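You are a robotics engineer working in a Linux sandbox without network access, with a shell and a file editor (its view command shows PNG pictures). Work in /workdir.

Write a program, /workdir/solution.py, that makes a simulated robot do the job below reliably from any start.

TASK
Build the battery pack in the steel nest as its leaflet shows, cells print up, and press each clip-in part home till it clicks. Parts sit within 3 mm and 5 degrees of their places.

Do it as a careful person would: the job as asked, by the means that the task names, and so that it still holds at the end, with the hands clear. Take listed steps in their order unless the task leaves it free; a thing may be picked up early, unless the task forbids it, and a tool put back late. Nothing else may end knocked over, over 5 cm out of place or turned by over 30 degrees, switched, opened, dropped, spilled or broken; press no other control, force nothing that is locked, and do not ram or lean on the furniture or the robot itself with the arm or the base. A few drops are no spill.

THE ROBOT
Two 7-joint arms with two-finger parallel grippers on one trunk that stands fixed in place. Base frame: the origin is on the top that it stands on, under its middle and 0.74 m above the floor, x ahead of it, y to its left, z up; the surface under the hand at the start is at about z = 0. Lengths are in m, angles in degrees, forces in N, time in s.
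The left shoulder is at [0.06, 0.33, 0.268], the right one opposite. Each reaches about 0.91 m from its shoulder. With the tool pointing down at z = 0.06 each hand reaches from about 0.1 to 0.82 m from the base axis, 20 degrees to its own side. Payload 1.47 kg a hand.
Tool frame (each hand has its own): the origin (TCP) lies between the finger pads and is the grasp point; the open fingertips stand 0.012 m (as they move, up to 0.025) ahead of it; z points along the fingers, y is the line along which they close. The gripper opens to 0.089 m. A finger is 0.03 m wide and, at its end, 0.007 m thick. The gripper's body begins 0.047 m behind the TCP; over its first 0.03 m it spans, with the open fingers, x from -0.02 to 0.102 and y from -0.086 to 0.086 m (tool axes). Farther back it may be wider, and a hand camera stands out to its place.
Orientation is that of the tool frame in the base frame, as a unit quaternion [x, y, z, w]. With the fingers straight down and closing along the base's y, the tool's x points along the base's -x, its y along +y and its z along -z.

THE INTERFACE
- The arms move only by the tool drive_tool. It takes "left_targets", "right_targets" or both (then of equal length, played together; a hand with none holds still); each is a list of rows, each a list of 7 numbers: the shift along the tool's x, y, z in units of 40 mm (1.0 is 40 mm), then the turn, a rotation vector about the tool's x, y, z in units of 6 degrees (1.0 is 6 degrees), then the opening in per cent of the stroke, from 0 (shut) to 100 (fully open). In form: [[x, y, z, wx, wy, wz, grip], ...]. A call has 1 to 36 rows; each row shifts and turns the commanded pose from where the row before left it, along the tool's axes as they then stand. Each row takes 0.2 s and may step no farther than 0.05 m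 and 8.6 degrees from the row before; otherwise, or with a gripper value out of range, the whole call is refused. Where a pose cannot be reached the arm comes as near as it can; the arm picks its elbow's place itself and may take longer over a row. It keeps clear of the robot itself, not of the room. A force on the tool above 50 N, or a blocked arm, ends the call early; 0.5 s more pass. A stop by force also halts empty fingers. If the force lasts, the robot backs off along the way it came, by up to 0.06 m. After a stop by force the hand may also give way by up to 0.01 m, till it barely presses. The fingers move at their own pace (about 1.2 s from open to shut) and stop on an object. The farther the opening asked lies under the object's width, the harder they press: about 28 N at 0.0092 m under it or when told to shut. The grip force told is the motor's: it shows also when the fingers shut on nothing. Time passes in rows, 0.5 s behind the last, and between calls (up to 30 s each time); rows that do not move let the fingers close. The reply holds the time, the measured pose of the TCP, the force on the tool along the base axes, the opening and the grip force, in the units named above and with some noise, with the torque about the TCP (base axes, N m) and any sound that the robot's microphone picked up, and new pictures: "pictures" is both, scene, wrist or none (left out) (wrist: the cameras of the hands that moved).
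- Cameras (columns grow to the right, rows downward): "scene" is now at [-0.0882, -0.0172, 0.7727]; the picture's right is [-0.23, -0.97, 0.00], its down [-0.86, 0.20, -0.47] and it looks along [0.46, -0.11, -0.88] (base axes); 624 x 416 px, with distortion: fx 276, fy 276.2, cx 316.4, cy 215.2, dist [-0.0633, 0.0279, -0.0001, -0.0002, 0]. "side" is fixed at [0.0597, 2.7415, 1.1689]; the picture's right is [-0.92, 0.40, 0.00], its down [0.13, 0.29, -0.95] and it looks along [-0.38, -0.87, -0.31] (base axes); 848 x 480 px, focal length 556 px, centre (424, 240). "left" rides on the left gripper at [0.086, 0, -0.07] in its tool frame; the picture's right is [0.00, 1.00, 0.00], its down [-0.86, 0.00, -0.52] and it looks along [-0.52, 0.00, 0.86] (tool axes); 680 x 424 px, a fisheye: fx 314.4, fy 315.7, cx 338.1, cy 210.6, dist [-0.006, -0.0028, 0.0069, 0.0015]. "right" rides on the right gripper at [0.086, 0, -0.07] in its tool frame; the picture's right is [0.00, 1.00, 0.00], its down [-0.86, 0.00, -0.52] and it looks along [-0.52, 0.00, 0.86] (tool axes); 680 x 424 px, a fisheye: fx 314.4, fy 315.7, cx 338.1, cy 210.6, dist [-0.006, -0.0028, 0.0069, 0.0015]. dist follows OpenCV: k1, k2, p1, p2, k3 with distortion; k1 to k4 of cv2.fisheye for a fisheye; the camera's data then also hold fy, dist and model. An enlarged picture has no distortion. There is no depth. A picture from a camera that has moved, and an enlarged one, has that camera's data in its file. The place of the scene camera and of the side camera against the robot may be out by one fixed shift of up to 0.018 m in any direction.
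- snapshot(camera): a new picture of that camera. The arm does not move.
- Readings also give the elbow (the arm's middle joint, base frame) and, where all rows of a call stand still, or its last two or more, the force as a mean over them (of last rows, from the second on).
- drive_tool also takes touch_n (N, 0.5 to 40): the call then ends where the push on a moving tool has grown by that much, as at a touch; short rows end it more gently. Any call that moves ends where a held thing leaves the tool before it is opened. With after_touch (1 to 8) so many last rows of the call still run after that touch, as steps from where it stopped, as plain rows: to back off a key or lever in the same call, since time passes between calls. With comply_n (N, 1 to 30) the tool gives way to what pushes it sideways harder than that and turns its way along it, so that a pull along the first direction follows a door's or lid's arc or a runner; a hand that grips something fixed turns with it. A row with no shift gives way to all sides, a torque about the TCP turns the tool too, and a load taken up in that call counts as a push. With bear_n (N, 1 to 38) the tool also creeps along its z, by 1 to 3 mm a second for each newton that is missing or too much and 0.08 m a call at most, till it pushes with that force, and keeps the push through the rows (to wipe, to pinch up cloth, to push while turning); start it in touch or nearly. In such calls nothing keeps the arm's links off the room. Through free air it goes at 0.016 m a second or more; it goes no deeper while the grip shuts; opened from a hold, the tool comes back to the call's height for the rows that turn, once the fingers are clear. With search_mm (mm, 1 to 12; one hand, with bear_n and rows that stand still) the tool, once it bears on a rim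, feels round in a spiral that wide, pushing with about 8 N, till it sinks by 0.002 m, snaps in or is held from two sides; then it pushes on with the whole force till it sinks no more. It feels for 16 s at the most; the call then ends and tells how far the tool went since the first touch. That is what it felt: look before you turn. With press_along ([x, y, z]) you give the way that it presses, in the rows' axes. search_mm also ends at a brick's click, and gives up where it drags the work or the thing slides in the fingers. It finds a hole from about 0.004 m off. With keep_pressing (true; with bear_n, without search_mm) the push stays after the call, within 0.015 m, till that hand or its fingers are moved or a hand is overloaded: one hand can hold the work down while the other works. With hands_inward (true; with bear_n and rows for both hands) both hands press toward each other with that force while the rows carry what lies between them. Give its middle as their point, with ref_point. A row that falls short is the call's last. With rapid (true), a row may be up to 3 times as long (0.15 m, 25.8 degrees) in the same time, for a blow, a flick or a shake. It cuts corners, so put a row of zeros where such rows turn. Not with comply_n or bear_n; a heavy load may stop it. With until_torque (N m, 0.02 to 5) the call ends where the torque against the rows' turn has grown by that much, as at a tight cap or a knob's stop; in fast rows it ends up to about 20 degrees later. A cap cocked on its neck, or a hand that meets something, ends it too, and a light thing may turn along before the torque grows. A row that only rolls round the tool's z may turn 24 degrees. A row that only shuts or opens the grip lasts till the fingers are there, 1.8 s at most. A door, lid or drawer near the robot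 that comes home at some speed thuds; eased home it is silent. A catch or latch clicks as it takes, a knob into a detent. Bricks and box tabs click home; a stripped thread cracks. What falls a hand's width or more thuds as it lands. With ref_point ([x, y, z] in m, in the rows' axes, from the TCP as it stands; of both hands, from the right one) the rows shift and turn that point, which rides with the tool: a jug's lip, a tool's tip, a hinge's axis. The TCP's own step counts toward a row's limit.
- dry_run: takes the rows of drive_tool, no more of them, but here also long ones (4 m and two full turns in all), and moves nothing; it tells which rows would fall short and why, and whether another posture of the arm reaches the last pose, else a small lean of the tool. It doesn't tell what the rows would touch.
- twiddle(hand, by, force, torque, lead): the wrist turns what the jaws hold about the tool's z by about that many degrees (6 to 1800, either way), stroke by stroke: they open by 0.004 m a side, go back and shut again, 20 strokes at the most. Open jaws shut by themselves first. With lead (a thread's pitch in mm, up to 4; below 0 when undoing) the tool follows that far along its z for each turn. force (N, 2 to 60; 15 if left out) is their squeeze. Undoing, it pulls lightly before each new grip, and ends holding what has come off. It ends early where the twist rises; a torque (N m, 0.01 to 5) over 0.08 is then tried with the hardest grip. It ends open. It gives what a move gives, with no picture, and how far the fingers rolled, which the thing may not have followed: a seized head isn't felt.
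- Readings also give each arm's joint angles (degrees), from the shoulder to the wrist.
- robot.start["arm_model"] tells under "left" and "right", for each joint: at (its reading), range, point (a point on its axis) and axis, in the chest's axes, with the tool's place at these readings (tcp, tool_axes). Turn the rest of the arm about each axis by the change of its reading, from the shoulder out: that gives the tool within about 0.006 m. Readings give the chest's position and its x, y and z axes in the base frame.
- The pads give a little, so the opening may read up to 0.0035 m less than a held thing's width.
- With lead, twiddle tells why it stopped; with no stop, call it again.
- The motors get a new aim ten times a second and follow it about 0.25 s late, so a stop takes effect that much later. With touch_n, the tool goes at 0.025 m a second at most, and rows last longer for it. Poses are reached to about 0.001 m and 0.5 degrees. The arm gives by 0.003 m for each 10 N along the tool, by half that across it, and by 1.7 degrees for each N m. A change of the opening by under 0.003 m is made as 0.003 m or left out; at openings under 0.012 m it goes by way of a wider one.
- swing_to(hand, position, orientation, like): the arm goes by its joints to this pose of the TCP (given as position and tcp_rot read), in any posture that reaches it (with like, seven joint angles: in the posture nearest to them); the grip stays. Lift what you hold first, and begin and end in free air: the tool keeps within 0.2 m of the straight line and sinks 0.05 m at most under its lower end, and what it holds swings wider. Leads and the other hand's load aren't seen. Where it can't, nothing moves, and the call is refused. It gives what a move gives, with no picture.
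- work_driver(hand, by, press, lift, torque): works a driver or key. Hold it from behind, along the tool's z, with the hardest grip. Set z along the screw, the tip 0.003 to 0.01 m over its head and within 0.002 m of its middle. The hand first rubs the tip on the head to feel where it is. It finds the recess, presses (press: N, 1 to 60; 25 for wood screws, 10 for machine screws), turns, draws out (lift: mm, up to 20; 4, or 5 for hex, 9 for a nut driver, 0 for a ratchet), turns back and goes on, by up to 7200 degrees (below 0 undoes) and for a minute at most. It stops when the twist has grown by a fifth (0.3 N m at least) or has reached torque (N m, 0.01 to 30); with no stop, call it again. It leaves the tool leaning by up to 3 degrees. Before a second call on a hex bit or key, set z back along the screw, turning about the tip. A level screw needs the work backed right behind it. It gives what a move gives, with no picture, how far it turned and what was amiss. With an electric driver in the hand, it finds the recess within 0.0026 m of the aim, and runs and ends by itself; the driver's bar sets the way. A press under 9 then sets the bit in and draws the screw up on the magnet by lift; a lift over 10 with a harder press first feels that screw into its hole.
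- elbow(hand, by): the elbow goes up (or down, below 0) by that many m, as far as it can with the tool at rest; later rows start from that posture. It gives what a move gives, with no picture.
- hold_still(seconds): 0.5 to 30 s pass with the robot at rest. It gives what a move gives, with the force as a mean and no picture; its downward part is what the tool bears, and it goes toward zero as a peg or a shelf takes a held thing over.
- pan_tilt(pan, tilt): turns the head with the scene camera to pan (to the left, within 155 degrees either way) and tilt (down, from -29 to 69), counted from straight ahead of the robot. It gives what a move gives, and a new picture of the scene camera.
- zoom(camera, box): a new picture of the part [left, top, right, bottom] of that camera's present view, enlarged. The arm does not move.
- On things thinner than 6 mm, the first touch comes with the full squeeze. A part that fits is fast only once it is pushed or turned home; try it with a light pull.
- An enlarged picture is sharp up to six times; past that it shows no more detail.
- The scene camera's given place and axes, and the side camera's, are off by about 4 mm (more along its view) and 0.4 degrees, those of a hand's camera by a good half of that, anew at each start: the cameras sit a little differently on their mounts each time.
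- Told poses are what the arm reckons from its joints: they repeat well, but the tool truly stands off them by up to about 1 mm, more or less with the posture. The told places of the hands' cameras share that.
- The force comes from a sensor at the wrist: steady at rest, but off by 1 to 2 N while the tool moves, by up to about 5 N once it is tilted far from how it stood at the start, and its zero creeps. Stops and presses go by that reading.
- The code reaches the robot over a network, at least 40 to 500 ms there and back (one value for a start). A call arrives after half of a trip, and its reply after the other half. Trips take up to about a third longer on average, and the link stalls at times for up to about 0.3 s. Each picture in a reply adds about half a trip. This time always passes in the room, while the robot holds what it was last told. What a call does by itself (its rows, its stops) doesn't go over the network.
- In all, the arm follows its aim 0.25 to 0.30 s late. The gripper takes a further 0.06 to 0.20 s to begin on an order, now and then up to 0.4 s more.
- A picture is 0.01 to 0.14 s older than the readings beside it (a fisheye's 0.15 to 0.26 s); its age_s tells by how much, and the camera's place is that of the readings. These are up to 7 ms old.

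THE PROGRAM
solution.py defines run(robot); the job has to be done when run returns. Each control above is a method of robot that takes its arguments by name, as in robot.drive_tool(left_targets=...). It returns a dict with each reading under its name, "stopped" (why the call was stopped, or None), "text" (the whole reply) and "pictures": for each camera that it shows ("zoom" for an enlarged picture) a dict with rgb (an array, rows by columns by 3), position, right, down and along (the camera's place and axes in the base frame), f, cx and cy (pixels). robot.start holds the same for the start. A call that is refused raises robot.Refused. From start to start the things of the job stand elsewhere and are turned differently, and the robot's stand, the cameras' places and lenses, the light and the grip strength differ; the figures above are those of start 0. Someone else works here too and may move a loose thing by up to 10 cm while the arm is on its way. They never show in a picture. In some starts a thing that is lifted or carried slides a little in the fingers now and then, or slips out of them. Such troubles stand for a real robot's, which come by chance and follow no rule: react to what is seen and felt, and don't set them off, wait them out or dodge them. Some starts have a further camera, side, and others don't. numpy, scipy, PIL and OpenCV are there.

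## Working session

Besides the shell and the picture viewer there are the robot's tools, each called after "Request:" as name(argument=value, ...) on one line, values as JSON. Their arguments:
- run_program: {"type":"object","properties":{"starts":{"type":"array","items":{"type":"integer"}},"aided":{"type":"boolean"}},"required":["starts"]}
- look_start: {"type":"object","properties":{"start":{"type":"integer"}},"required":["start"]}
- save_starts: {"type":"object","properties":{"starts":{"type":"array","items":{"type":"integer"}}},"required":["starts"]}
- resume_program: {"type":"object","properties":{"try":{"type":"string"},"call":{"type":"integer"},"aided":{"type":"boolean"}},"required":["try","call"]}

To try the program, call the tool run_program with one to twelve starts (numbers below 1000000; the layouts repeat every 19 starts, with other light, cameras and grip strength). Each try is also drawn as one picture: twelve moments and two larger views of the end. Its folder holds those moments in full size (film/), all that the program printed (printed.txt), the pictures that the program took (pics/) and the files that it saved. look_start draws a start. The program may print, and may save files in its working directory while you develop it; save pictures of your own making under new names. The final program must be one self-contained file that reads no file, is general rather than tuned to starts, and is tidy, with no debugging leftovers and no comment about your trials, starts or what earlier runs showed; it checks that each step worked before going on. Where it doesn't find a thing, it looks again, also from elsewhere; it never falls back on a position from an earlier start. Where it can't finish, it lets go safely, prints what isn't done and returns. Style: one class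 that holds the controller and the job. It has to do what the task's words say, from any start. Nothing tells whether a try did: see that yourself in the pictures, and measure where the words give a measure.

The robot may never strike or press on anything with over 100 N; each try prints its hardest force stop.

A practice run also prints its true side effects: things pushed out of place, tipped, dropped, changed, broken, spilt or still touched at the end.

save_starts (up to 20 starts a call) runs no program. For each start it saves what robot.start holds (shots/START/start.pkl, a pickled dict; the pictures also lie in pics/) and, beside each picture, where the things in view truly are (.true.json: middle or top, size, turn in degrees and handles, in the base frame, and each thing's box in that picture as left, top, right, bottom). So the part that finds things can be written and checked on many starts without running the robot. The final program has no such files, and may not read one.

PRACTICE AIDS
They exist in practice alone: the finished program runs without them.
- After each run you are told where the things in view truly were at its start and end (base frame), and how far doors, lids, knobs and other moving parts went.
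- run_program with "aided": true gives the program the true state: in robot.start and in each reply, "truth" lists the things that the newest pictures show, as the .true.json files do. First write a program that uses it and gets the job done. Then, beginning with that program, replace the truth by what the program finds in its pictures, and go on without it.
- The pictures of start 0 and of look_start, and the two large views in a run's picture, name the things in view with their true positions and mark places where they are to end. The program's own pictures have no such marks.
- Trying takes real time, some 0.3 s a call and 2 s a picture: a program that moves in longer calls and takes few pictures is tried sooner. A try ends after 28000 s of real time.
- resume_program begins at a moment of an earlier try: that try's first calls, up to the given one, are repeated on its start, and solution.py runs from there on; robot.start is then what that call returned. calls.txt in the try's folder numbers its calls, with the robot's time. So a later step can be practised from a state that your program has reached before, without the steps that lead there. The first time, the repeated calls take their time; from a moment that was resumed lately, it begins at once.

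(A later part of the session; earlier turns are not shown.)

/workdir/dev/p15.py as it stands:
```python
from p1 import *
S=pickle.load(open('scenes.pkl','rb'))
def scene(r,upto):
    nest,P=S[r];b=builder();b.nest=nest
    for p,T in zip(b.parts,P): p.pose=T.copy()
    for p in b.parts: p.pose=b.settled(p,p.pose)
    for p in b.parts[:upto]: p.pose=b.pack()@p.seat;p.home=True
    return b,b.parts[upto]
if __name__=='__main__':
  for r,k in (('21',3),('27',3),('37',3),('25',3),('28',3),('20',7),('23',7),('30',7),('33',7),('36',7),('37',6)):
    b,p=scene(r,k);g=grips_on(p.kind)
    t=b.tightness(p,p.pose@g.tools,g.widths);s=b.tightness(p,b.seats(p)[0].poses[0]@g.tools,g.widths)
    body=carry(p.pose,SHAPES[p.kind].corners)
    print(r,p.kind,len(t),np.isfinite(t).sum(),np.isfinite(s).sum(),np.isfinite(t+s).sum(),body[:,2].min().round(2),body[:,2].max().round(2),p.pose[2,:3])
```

```bash
cd /workdir/dev; wc -l src/*; cat mk.py; cat src/00_geometry* src/30_class* src/40_arm*
```

```text
   72 src/00_geometry.py
  269 src/10_shapes.py
  104 src/15_grips.py
  123 src/20_pictures.py
   19 src/30_class.py
  251 src/40_arm.py
   79 src/50_camera.py
  135 src/55_match.py
  133 src/60_find.py
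  128 src/70_plan.py
  239 src/80_handle.py
   89 src/90_job.py
 1641 total
"""mk.py [plain] [state.pkl] : builds solution.py"""
import sys,glob
src=''.join(open(f).read() for f in sorted(glob.glob('/workdir/dev/src/*.py')))
if 'plain' not in sys.argv:
    st=[a for a in sys.argv[1:] if a.endswith('.pkl')]
    src+=f"\n_VERBOSE={'v' in sys.argv}\n_KEEP={'keep' in sys.argv}\n_RESUME={__import__('os').path.abspath(st[0]) if st else ''!r}\n"+open('/workdir/dev/harness.py').read()
    if st:
        import pickle;print('resume at call',pickle.load(open(st[0],'rb'))[1])
compile(src,'solution.py','exec');open('/workdir/solution.py','w').write(src)
"""Builds the battery pack in its steel nest, as the leaflet shows.

Every part is found and measured with the hand cameras, by matching its drawing against the edges
and colours in the pictures. A planner picks a grip that is clear both where the part lies and
where it goes; a part that lies wrong is first stood up on the kit board. Each part is looked at
again in the hand and in its seat, and the clip-in parts are pressed home with the shut fingertips.

Lengths are in mm, angles in degrees, forces in N. A pose is a 4 x 4 matrix.
"""
import functools
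import itertools
from types import SimpleNamespace as Record

import cv2
import numpy as np
from numpy.lib.stride_tricks import sliding_window_view
from numpy.linalg import inv, norm
from scipy.spatial.transform import Rotation

# ---------------------------------------------------------------------------------- geometry

X, Y, Z = np.eye(3)
HANDS = ("right", "left")


def pose(at=(0, 0, 0), turn=(0, 0, 0)):
    """A pose from a place and either a rotation vector or a rotation matrix."""
    result = np.eye(4)
    result[:3, 3] = at
    result[:3, :3] = turn if np.ndim(turn) == 2 else Rotation.from_rotvec(turn, degrees=True).as_matrix()
    return result


def carry(poses, points):
    """The points as one pose, or each of a stack of poses, carries them."""
    return points @ np.swapaxes(poses[..., :3, :3], -1, -2) + poses[..., None, :3, 3]


def shifted(poses, by):
    result = poses.copy()
    result[..., :3, 3] += by
    return result


def turn_between(a, b):
    """The rotation vector from pose a to pose b, in a's axes."""
    return Rotation.from_matrix(a[:3, :3].T @ b[:3, :3]).as_rotvec(degrees=True)


def blend(a, b, share):
    return shifted(a, share * (b[:3, 3] - a[:3, 3])) @ pose(turn=share * turn_between(a, b))


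def unit(vectors):
    return vectors / (norm(vectors, axis=-1, keepdims=True) + 1e-12)


def angle_between(a, b):
    return np.degrees(np.arccos(np.clip(np.sum(unit(a) * unit(b), axis=-1), -1, 1)))


def spaced(low, high, step):
    """Evenly spaced values from low to high, both included, at most step apart."""
    return np.linspace(low, high, int(np.ceil(abs(high - low) / step - 1e-9)) + 1)


def lattice(*axes):
    return np.array(list(itertools.product(*axes)), float)


POINTING_DOWN = pose(turn=180 * Y)

class PackBuilder:
    def __init__(self, robot):
        self.robot = robot
        self.reading = robot.start
        self.chest = pose(1000 * np.array(robot.start["chest position"]), np.transpose(robot.start["chest axes"]))
        self.aim = {hand: self.tool(hand) for hand in HANDS}
        self.agreed = dict.fromkeys(HANDS, 1)
        self.opening = dict.fromkeys(HANDS, FULL_OPENING)
        self.mount = {hand: inv(self.aim[hand]) @ camera_pose(robot.start["pictures"][hand]) for hand in HANDS}
        self.calibrated = set()
        self.whites = {hand: [] for hand in HANDS}
        self.working = None
        self.load = None
        self.nest = None
        self.clicks = 0
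        self.parts = [Record(kind=kind, seat=pose(place), clips=clips, home=False, pose=None, last_seen=None,
                             mistaken=[], failed=[]) for kind, place, clips in STEPS]


    # ------------------------------------------------------------------------------- the arms

    def call(self, control, **arguments):
        """Calls one of the robot's controls, keeps its readings and counts the clicks that were heard."""
        self.reading = getattr(self.robot, control)(**arguments)
        heard = self.reading["text"].partition("heard:")[2].partition("\n")[0]
        self.clicks += heard.count("snap") + heard.count("click")

    def tool(self, hand):
        """The pose of the tool as the arm last told it."""
        return pose(1000 * np.array(self.reading[hand + "_position"]),
                    Rotation.from_quat(self.reading[hand + "_tcp_rot"]).as_matrix())

    def joints(self, hand):
        return np.array(self.reading[hand + "_joint angles"])

    def gap(self, hand):
        return 1000 * self.reading[hand + "_opening"]

    def force(self, hand):
        return np.array(self.reading[hand + "_wrist_force"])

    def column(self, hand):
        return carry(self.chest, 1000 * np.array(self.robot.start["arm_model"][hand]["point"][:1]))[0] * [1, 1, 0]

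    def forward(self, hand, joints):
        """For each row of joint angles: the tool's pose and the places and axes of the joints."""
        model = self.robot.start["arm_model"][hand]
        frames = np.tile(self.chest, (len(joints), 1, 1))
        places, axes = [], []
        for point, axis, turn in zip(1000 * np.array(model["point"]), unit(np.array(model["axis"])), (joints - model["at"]).T):
            places.append(carry(frames, point[None])[:, 0])
            axes.append(frames[:, :3, :3] @ axis)
            step = np.tile(np.eye(4), (len(joints), 1, 1))
            step[:, :3, :3] = Rotation.from_rotvec(np.outer(turn, axis), degrees=True).as_matrix()
            step[:, :3, 3] = point - step[:, :3, :3] @ point
            frames = frames @ step
        tool = pose(1000 * np.array(model["tcp"]), Rotation.from_matrix(np.transpose(model["tool_axes"])).as_matrix())
        return frames @ tool, np.stack(places, 1), np.stack(axes, 1)

    def solve(self, hand, goals, joints):
        """Joint angles that reach the goals, found from the given ones, and how awkward each posture is."""
        low, high = np.transpose(self.robot.start["arm_model"][hand]["range"])
        joints = joints.copy()
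        for sweep in range(32):
            tools, places, axes = self.forward(hand, joints)
            twist = Rotation.from_matrix(goals[:, :3, :3] @ np.swapaxes(tools[:, :3, :3], 1, 2)).as_rotvec()
            error = np.hstack([(goals - tools)[:, :3, 3] / 300, twist])
            slopes = np.dstack([np.cross(axes, tools[:, None, :3, 3] - places) / 300, axes])
            free = np.clip(np.minimum(joints - low, high - joints) / 25, 0.05, 1) ** 2
            free[:, 6] = 1
            wish = -np.radians(joints) * [0, 0, 0.15, 0, 0.05, 0, 0] * free * (sweep < 24)
            weighted = slopes * free[:, :, None]
            rest = error - np.einsum("nj,njk->nk", wish, slopes)
            pull = np.linalg.solve(np.swapaxes(slopes, 1, 2) @ weighted + 1e-3 * np.eye(6), rest[..., None])
            step = wish + (weighted @ pull)[..., 0]
            joints += np.degrees(step / np.maximum(1, np.abs(step).max(1, keepdims=True) / 0.5))
            joints[:, 6] = (joints[:, 6] + 180) % 360 - 180
            joints[:, :6] = np.clip(joints[:, :6], low[:6] + 1, high[:6] - 1)
        room = np.minimum(joints - low, high - joints)
        forearm = np.linspace(places[:, 3, :2], places[:, 4, :2], 8)
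        cost = (np.sum(np.maximum(0, 1 - room / 18) ** 2, axis=1) * 2 + np.sum((joints[:, [2, 4]] / 130) ** 2, axis=1)
                + np.maximum(0, 1 - joints[:, 3] / 55) * 4 + np.maximum(0, 1 - (places[:, 4, 2] - 60) / 60) * 4)
        clear = np.all([norm(forearm - (x, y), axis=2).min(0) > radius + 70 for x, y, radius, _ in HEAD_POSTS], axis=0)
        return joints, np.where((norm(error, axis=1) < 0.004) & (room[:, [3, 6]].min(1) > 3) & clear, cost, np.inf)

    def postures(self, hand, goals):
        """The most natural posture for each goal and its awkwardness, infinite where there is none."""
        model = self.robot.start["arm_model"][hand]
        side = np.sign(model["axis"][0][2])
        outward = goals[:, :3, 3] - 200 * goals[:, :3, 2] - self.column(hand)
        bearing = side * np.degrees(np.arctan2(outward[:, 1], outward[:, 0]))
        best, cost = np.zeros((len(goals), 7)), np.full(len(goals), np.inf)
        for seed in POSTURE_SEEDS:
            todo = np.flatnonzero(cost > 1.0)
            if len(todo):
                joints, trial = self.solve(hand, goals[todo], seed + np.outer(bearing[todo], np.eye(7)[0]))
                better = trial < cost[todo]
                best[todo[better]], cost[todo[better]] = joints[better], trial[better]
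        return best, cost

    def rows(self, hand, waypoints, step, turn):
        """The rows that take the commanded pose through the waypoints."""
        rows, last = [], self.aim[hand]
        for goal in waypoints:
            shift, twist = goal[:3, 3] - last[:3, 3], turn_between(last, goal)
            count = int(max(1, np.ceil(norm(shift) / step), np.ceil(norm(twist) / turn)))
            for k in range(count):
                along = blend(last, goal, k / count)[:3, :3].T @ shift
                rows.append([*map(float, along / count / 40), *map(float, twist / count / 6),
                             float(np.clip(100 * self.opening[hand] / FULL_OPENING, 0, 100))])
            last = goal
        return rows

    def rehearse(self, hand, waypoints):
        """What the robot says to these waypoints, without moving."""
        try:
            return self.robot.dry_run(**{hand + "_targets": self.rows(hand, waypoints, 1000, 170)})["text"]
        except self.robot.Refused:
            return "would fall short"

    def drive(self, hand, waypoints, step=40.0, turn=8.0, **options):
        """Moves the tool through the waypoints. False if a touch or anything else ended the move early.

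        Rows count from the commanded pose, which the arm doesn't tell, so it is tracked here and
        averaged against the readings.
        """
        rows = self.rows(hand, waypoints, step, turn)
        for first in range(0, len(rows), 36):
            self.call("drive_tool", **{hand + "_targets": rows[first:first + 36]}, **options)
            if self.reading["stopped"]:
                break
        told, goal = self.tool(hand), waypoints[-1]
        astray = norm((told - goal)[:3, 3]) > 2 or norm(turn_between(told, goal)) > 1
        far = norm((goal - self.aim[hand])[:3, 3]) > 100
        self.agreed[hand] = 1 if self.reading["stopped"] or astray or far else min(self.agreed[hand] + 1, 4)
        self.aim[hand] = blend(goal, told, 1 / self.agreed[hand])
        return not self.reading["stopped"] and norm((told - goal)[:3, 3]) < 5 and norm(turn_between(told, goal)) < 3

    def set_opening(self, hand, opening):
        if opening != self.opening[hand]:
            self.opening[hand] = opening
            self.call("drive_tool", **{hand + "_targets": self.rows(hand, [self.aim[hand]], 40, 8)})

    def leeway(self, hand, points):
        """How far each set of points stays from the robot's own columns, its other arm and its head's pole."""
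        posts = np.vstack([HEAD_POSTS] + [np.add(OWN_POSTS if other == hand else OTHER_ARM_POSTS, [*self.column(other), 0]) for other in HANDS])
        return np.min([np.hypot(norm(points[..., :2] - (x, y), axis=-1), np.maximum(0, points[..., 2] - top)).min(-1) - radius
                       for x, y, radius, top in posts], axis=0)

    def route(self, hand, goal, joints):
        """Waypoints that take the hand and its load to the goal: round the robot itself and over everything on the table."""
        start, column = self.aim[hand], self.column(hand)
        swing = joints - self.joints(hand)
        count = int(np.clip(max(norm((goal - start)[:3, 3]) / 36, np.abs(swing).max() / 7.5), 2, 26))
        path, places, _ = self.forward(hand, np.linspace(self.joints(hand), joints, count + 1))
        wrists = places[:, 5] - path[:, :3, 3]
        path[0], path[-1] = start, goal
        line = np.linspace(start[:3, 3], goal[:3, 3], count + 1) - column
        radii, bearings = norm(line[:, :2], axis=1), np.linspace(*np.arctan2(line[[0, -1], 1], line[[0, -1], 0]), count + 1)
        outward = np.c_[np.cos(bearings), np.sin(bearings), 0 * bearings]
        path[:, :2, 3] = (column + outward * np.maximum(radii, min(280, radii[0], radii[-1]))[:, None])[:, :2]
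        path[:, 2, 3] = line[:, 2]
        points = np.vstack([hand_points(self.opening[hand])] + [body.corners for body in self.load_solids()])
        away = unit(X + outward * (outward[:, 1:2] * column[1] > 0))
        for _ in range(20):
            cramped = (self.leeway(hand, carry(path, points)) < 35) | (norm((path[:, :3, 3] + wrists - column)[:, :2], axis=1) < 175)
            path[cramped, :3, 3] += 12 * away[cramped]
        path = np.array([start, *path, goal])
        points = carry(path, points)
        floor = np.maximum(self.relief(20, outskirts=True)(points) + 15, 55)
        level = np.max(path[:, 2, 3] + np.max(floor - points[..., 2], axis=1))
        path[:, 2, 3] = np.maximum(path[:, 2, 3], level)
        path = [*path, goal]
        return [way for way, last in zip(path, [start, *path]) if way is goal or not np.allclose(way, last, atol=0.01)]

    def follow(self, hand, goal, joints, then=()):
        """Takes the direct route to the goal if the arm can do that and go on through the further poses. False if not."""
        path = self.route(hand, goal, joints)
        return "fall short" not in self.rehearse(hand, [*path, *then]) and self.drive(hand, path, *((25, 6) if self.load else (40, 8)))

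    def open_space(self, hand, tool, joints):
        """A pose out in the open, with its posture, that is easily reached from this pose and posture."""
        spot = [np.clip(tool[0, 3], 340, 400), tool[1, 3], 240]
        downward = Rotation.align_vectors([-Z], [tool[:3, 2]])[0].as_rotvec(degrees=True)
        tools = np.array([pose(spot, share * downward) @ pose(turn=tool[:3, :3]) for share in (0, 0.5, 1)])
        postures, cost = self.solve(hand, tools, np.tile(joints, (len(tools), 1)))
        best = np.argmin(cost + np.abs(postures - joints).max(1) / 100)
        return tools[best], postures[best]

    def swing(self, hand, goal, joints):
        """Lifts the hand well off the table and lets the arm find its own way into the posture. False if it can't."""
        self.drive(hand, [shifted(self.aim[hand], max(0, 200 - self.aim[hand][2, 3]) * Z)], 25)
        if self.tool(hand)[2, 3] < 150:
            return False
        try:
            self.call("swing_to", hand=hand, position=(goal[:3, 3] / 1000).tolist(), like=joints.tolist(),
                      orientation=Rotation.from_matrix(goal[:3, :3]).as_quat().tolist())
        except self.robot.Refused:
            return False
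        self.aim[hand], self.agreed[hand] = self.tool(hand), 1
        return not self.reading["stopped"]

    def travel(self, hand, goal, joints, then=()):
        """Brings the tool to the goal, so that it can go on through the further poses. False if it can't.

        If the arm can't take the direct route, it goes by way of the open space before the robot, and swings round there if need be.
        """
        if self.follow(hand, goal, joints, then):
            return True
        if "no clear posture" in self.rehearse(hand, [goal, *then]):
            return False
        if self.follow(hand, *self.open_space(hand, self.aim[hand], self.joints(hand))) and self.follow(hand, goal, joints, then):
            return True
        return self.swing(hand, *self.open_space(hand, goal, joints)) and self.follow(hand, goal, joints, then)

    def park(self, hand):
        """Moves the hand out to its own side, clear of the work. False if it can't get there."""
        column = self.column(hand)
        spot = column + [105, 385 * np.sign(column[1]), 330]
        goals = np.array([pose(spot, yaw * Z) @ POINTING_DOWN for yaw in range(0, 360, 30)])
        joints, cost = self.postures(hand, goals)
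        order = np.argsort(cost + np.abs(joints - self.joints(hand)).max(1) / 100)
        return any(self.travel(hand, goals[k], joints[k]) for k in order[:3])

    def hands(self):
        """Both hands, the working one first."""
        return sorted(HANDS, key=lambda hand: hand != self.working)

    def take_over(self, hand):
        """Makes this the working hand: the other one leaves the table first. False if that one can't."""
        if hand != self.working and self.park(next(other for other in HANDS if other != hand)):
            self.working = hand
            self.calibrate(hand)
        return hand == self.working

    # ------------------------------------------------------------------- what is on the table

    def scenery(self, without=None):
        """The solids of everything whose place is known, in the base frame."""
        if self.nest is None:
            return []
        solids = placed(DRAWINGS["kit board"] + DRAWINGS["holders"] + DRAWINGS["nest"], self.nest)
        for part in self.parts:
            if part.pose is not None and part is not without and not (self.load and part is self.load.part):
                solids += placed(DRAWINGS[part.kind], part.pose)
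        return solids

    def relief(self, margin, without=None, outskirts=False, columns=False):
        """A function that gives the height of what stands under points, with everything widened by the margin."""
        solids = self.scenery(without)
        if outskirts:
            solids += placed(OUTSKIRTS, self.nest) if self.nest is not None else UNEXPLORED
        if columns:
            solids += placed(HEAD_POLE, np.eye(4)) + [s for hand in HANDS for s in placed(ARM_COLUMN, pose(self.column(hand)))]
        corners = np.concatenate([np.array([[300.0, 0, 0]])] + [body.corners for body in solids])[:, :2]
        corner, far = np.maximum(corners.min(0) - margin - 9, [-300, -1100]), np.minimum(corners.max(0) + margin + 9, 900)
        cell = max(0.4, margin / 5)
        heights = np.full(np.int32((far - corner) / cell)[::-1], 0 if self.nest is None else self.nest[2, 3] - 8, np.float32)
        for body in sorted(solids, key=lambda s: s.corners[:, 2].max()):
            outline = cv2.convexHull(np.int32(16 * (body.corners[:, :2] - corner) / cell))
            top = float(body.corners[:, 2].max())
            cv2.fillConvexPoly(heights, outline, top, shift=4)
            if margin > 0:
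                cv2.polylines(heights, [outline], True, top, max(1, round(2 * margin / cell)), shift=4)

        def under(points):
            at = np.clip(((points[..., :2] - corner) / cell + 0.5).astype(int), 0, np.array(heights.shape[::-1]) - 1)
            return heights[at[..., 1], at[..., 0]]
        return under
```

```bash
cd /workdir/dev; cat src/70_plan*; cat p23.py
```

```text
    # ------------------------------------------------------------------------------- planning

    def pack(self):
        """The pose of the chassis in the nest."""
        return self.nest @ CHASSIS_IN_NEST

    def landmark(self):
        """The shape by which the next part's seat is found: the pack so far, in its own frame."""
        built = [solid for part in self.parts if part.home for solid in placed(DRAWINGS[part.kind], part.seat)]
        return shape_of(built or placed(DRAWINGS["nest"], inv(CHASSIS_IN_NEST)))

    def seats(self, part):
        """The goals that put the part into the pack."""
        landmark = self.landmark()
        return [Record(poses=seat[None], costs=0, landmark=landmark, origin=self.pack(), short=2.5 if part.kind == "fuse" else 0)
                for seat in twins(SHAPES[part.kind], self.pack() @ part.seat, SYMMETRIES.get(part.kind, ())) if seat[2, 2] > 0]

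    def stands(self, part, hand, lying):
        """The goal that sets the part down on a free spot of the kit board, lying like this but turned any way round."""
        shape = SHAPES[part.kind]
        spots = carry(self.nest, lattice(spaced(-250, 250, 12), spaced(-60, 190, 12), [0]))
        room = sum(self.relief(margin + shape.size / 2, without=part)(spots) < spots[:, 2] + 1 for margin in (5, 15, 25, 40))
        footprint = spots[:, None] + shape.size / 2 * lattice([-1, 1], [-1, 1], [0])
        on_board = self.relief(0, without=part)(footprint).min(1) > spots[:, 2] - 1
        dislike = 0.6 * (4 - room) + ((norm(spots - self.column(hand), axis=1) - 380) / 170) ** 2 + 30 * ((room == 0) | ~on_board)
        chosen = []
        for k in np.argsort(dislike):
            if len(chosen) < 3 and all(norm(spots[k] - spots[other]) > 60 for other in chosen):
                chosen.append(k)
        turns = np.array([pose(turn=yaw * Z) @ pose(turn=lying[:3, :3]) @ pose(-shape.middle) for yaw in range(0, 360, 30)])
        corners = carry(turns[0], shape.corners)
        poses = np.concatenate([shifted(turns, spots[k] - corners[:, 2].min() * Z) for k in chosen])
        wobble = np.ptp(corners[:, 2]) / np.min(np.abs(lying[2, :3]) * 1000 + shape.high - shape.low) / 3
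        return Record(poses=poses, costs=np.repeat(dislike[chosen], len(turns)) + wobble + EXTRA_MOVE, landmark=None, short=0)

    def stages(self, part, hand, turns_left):
        """The goals that set the part down so many quarter turns from upright. The fuse can stand only in its holder."""
        if part.kind == "fuse" and turns_left == 0:
            origin = self.nest @ FUSE_IN_HOLDER
            return [Record(poses=seat[None], costs=EXTRA_MOVE, landmark=FUSE_HOLDER, origin=origin, short=2.5)
                    for seat in twins(SHAPES["fuse"], origin, [Z])]
        return [self.stands(part, hand, lying) for lying in RESTING[part.kind][::40]
                if np.abs(lying[2, :3]).max() > 0.99 and turns_to_go(lying) == turns_left]

    def tightness(self, part, tools, widths, margin=1):
        """How tight the fingers' ends are at each of the tool poses; infinite where they don't fit."""
        near, far = self.relief(margin, without=part), self.relief(3.5, without=part)
        lean = angle_between(tools[:, :3, 2], -Z)
        cost = np.full(len(tools), np.inf)
        for width, use in batches(np.where(lean < 76 - 4 * margin, widths, np.inf)):
            points = carry(tools[use], sweep_points(width, width + 2 * SIDE_ROOM))
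            room, wide = ((points[..., 2] - under(points)).min(1) for under in (near, far))
            cost[use] = np.where(room < LEAST_ROOM, np.inf, 0.5 * (wide < 0) + 0.15 * np.exp(-room / 1.5) + (lean[use] / 62) ** 2 + (lean[use] / 66) ** 6)
        return cost

    def awkwardness(self, part, hand, tools, widths):
        """The arm's posture at each of the tool poses, and how awkward it is for the arm and the hand's body."""
        cost, joints = np.full(len(tools), np.inf), np.zeros((len(tools), 7))
        grounds = self.relief(4, without=part), self.relief(14, without=part), self.relief(5, without=part, outskirts=True)
        for width, use in batches(widths):
            points = carry(tools[use], np.vstack([HAND_BODY_POINTS, wire_points(finger_solids(width + 2 * SIDE_ROOM)[6:], 8)]))
            near, far, outside = ((points[..., 2] - under(points)).min(1) for under in grounds)
            leeway = self.leeway(hand, carry(tools[use], hand_points(width + 2 * SIDE_ROOM)))
            cost[use] = np.where((near < 3) | (leeway < 3), np.inf, np.exp(-near / 8) + 0.7 * (far < 0) + 3 * (outside < 0) + 5 * np.exp(-leeway / 14))
        use = np.flatnonzero(np.isfinite(cost))
        if len(use):
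            joints[use], strain = self.postures(hand, tools[use])
            cost[use] += 0.6 * strain
        return joints, cost

    def reaches(self, part, hand, poses, tools, widths):
        """The postures and their awkwardness for each of the grips on the part at each of the poses."""
        joints, cost = self.awkwardness(part, hand, (poses @ tools[:, None]).reshape(-1, 4, 4), np.repeat(widths, len(poses)))
        return joints.reshape(len(tools), len(poses), 7), cost.reshape(len(tools), len(poses))

    def plans(self, part, grips, lyings, hand, goals):
        """The grips with which the hand can bring the part to one of the goals, with the cost from each of the poses."""
        taking = grips.costs + self.tightness(part, lyings[0] @ grips.tools, grips.widths)
        taking += (angle_between(lyings[0, 2, :3], grips.tools[:, :3, 1]) / 30 - 3) ** 2
        usable, found = np.flatnonzero(np.isfinite(taking)), []
        for goal in goals:
            placing = shifted(goal.poses[np.argmin(goal.costs)], goal.short * Z) @ grips.tools[usable]
            cost = taking[usable] + self.tightness(part, placing, grips.widths[usable])
            order = np.argsort(cost)[:np.isfinite(cost).sum()]
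            order = order[np.sort(np.unique(grips.families[usable[order]], return_index=True)[1])][:24 if goal.landmark else 10]
            tools = np.concatenate([grips.tools[usable[order]] @ roll for roll in (np.eye(4), pose(turn=180 * Z))])
            widths, cost = np.tile(grips.widths[usable[order]], 2), np.tile(cost[order], 2)
            joints, before = self.reaches(part, hand, lyings, tools, widths)
            use = np.flatnonzero(np.isfinite(before).any(1))
            for k, ends, after in zip(use, *self.reaches(part, hand, goal.poses, tools[use], widths[use])):
                costs = cost[k] + before[k] + np.min(after + goal.costs + np.abs(ends - joints[k][:, None]).max(2) / 250, axis=1)
                found.append(Record(hand=hand, grasp=lyings[0] @ tools[k], grip=tools[k], width=widths[k], joints=joints[k, 0],
                                    rough=grips.rough, goal=goal, costs=costs))
        return found

    def can_take(self, plan):
        """Whether the arm can get to the plan's grasp. The robot is asked if that lies close to its own body."""
        opening = plan.width + 2 * SIDE_ROOM
        if plan.hand != self.working or self.leeway(plan.hand, carry(plan.grasp, hand_points(opening))) > 35:
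            return True
        self.set_opening(plan.hand, opening)
        return "no clear posture" not in self.rehearse(plan.hand, [plan.grasp])

    def best_plan(self, part):
        """The best way to bring the part nearer to its seat: straight there, or turned toward upright, or first into the open."""
        shape, grips = SHAPES[part.kind], grips_on(part.kind)
        goals = {hand: self.seats(part) + self.stages(part, hand, turns_to_go(part.pose) - 1) for hand in HANDS}
        found = []

        def cost(plan):
            return plan.costs[0] + sum(3 * np.exp(-norm(turn_between(plan.grasp, other)) / 25) for other in part.failed)

        def keep_best(plans):
            ranked = sorted((plan for plan in plans if np.isfinite(cost(plan))), key=cost)
            found.extend(itertools.islice(filter(self.can_take, ranked), 1))
        for hand in HANDS:
            if all(cost(plan) > 8 for plan in found):
                keep_best(self.plans(part, grips, part.pose[None], hand, goals[hand]))
        for hand in HANDS:
            if all(cost(plan) > 11 and (not plan.rough or cost(plan) > 22) for plan in found):
                clearing = self.stands(part, hand, part.pose)
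                flat = np.array([levelled(shape, lying) for lying in clearing.poses])
                onward = [plan.costs for other in HANDS for plan in self.plans(part, grips, flat, other, goals[other])]
                clearing.costs = clearing.costs + np.min([np.full(len(flat), 25.0), *onward], axis=0)
                clearing.short = 8
                keep_best(self.plans(part, pinches_on(shape, part.pose), part.pose[None], hand, [clearing]))
        return min(found, key=cost, default=None)

from p15 import *
for r,k in (('27',2),('37',6),('36',5),('25',5),('31',2),('31',5),('19',5),('28',5)):
    b,p=scene(r,k);pl=b.best_plan(p);m=b.middle_of(p)
    print(r,p.kind,m,norm(m[:2]-[60,-330]).round(),p.pose[2,:3],pl and (pl.hand,pl.rough,pl.costs[0].round(1),pl.width,angle_between(pl.grasp[:3,2],-Z).round(),b.leeway(pl.hand,carry(pl.grasp,hand_points(pl.width+7))).round(),pl.joints.round()))
    if not pl:
        for g in (grips_on(p.kind),pinches_on(SHAPES[p.kind],p.pose)):
            T=p.pose@g.tools;t=b.tightness(p,T,g.widths);u=np.flatnonzero(np.isfinite(t));u=u[::max(1,len(u)//600)]
            T=np.concatenate([T[u],T[u]@pose(turn=180*Z)]);w=np.tile(g.widths[u],2)
            lw=b.leeway('right',carry(T,hand_points(35)));q,c=b.postures('right',T);aw=b.awkwardness(p,'right',T,w)[1]
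            print('  ',len(T),'leeway ok',(lw>3).sum(),'ik',np.isfinite(c).sum(),'both',((lw>3)&np.isfinite(c)).sum(),'all',np.isfinite(aw).sum(),aw.min())
```

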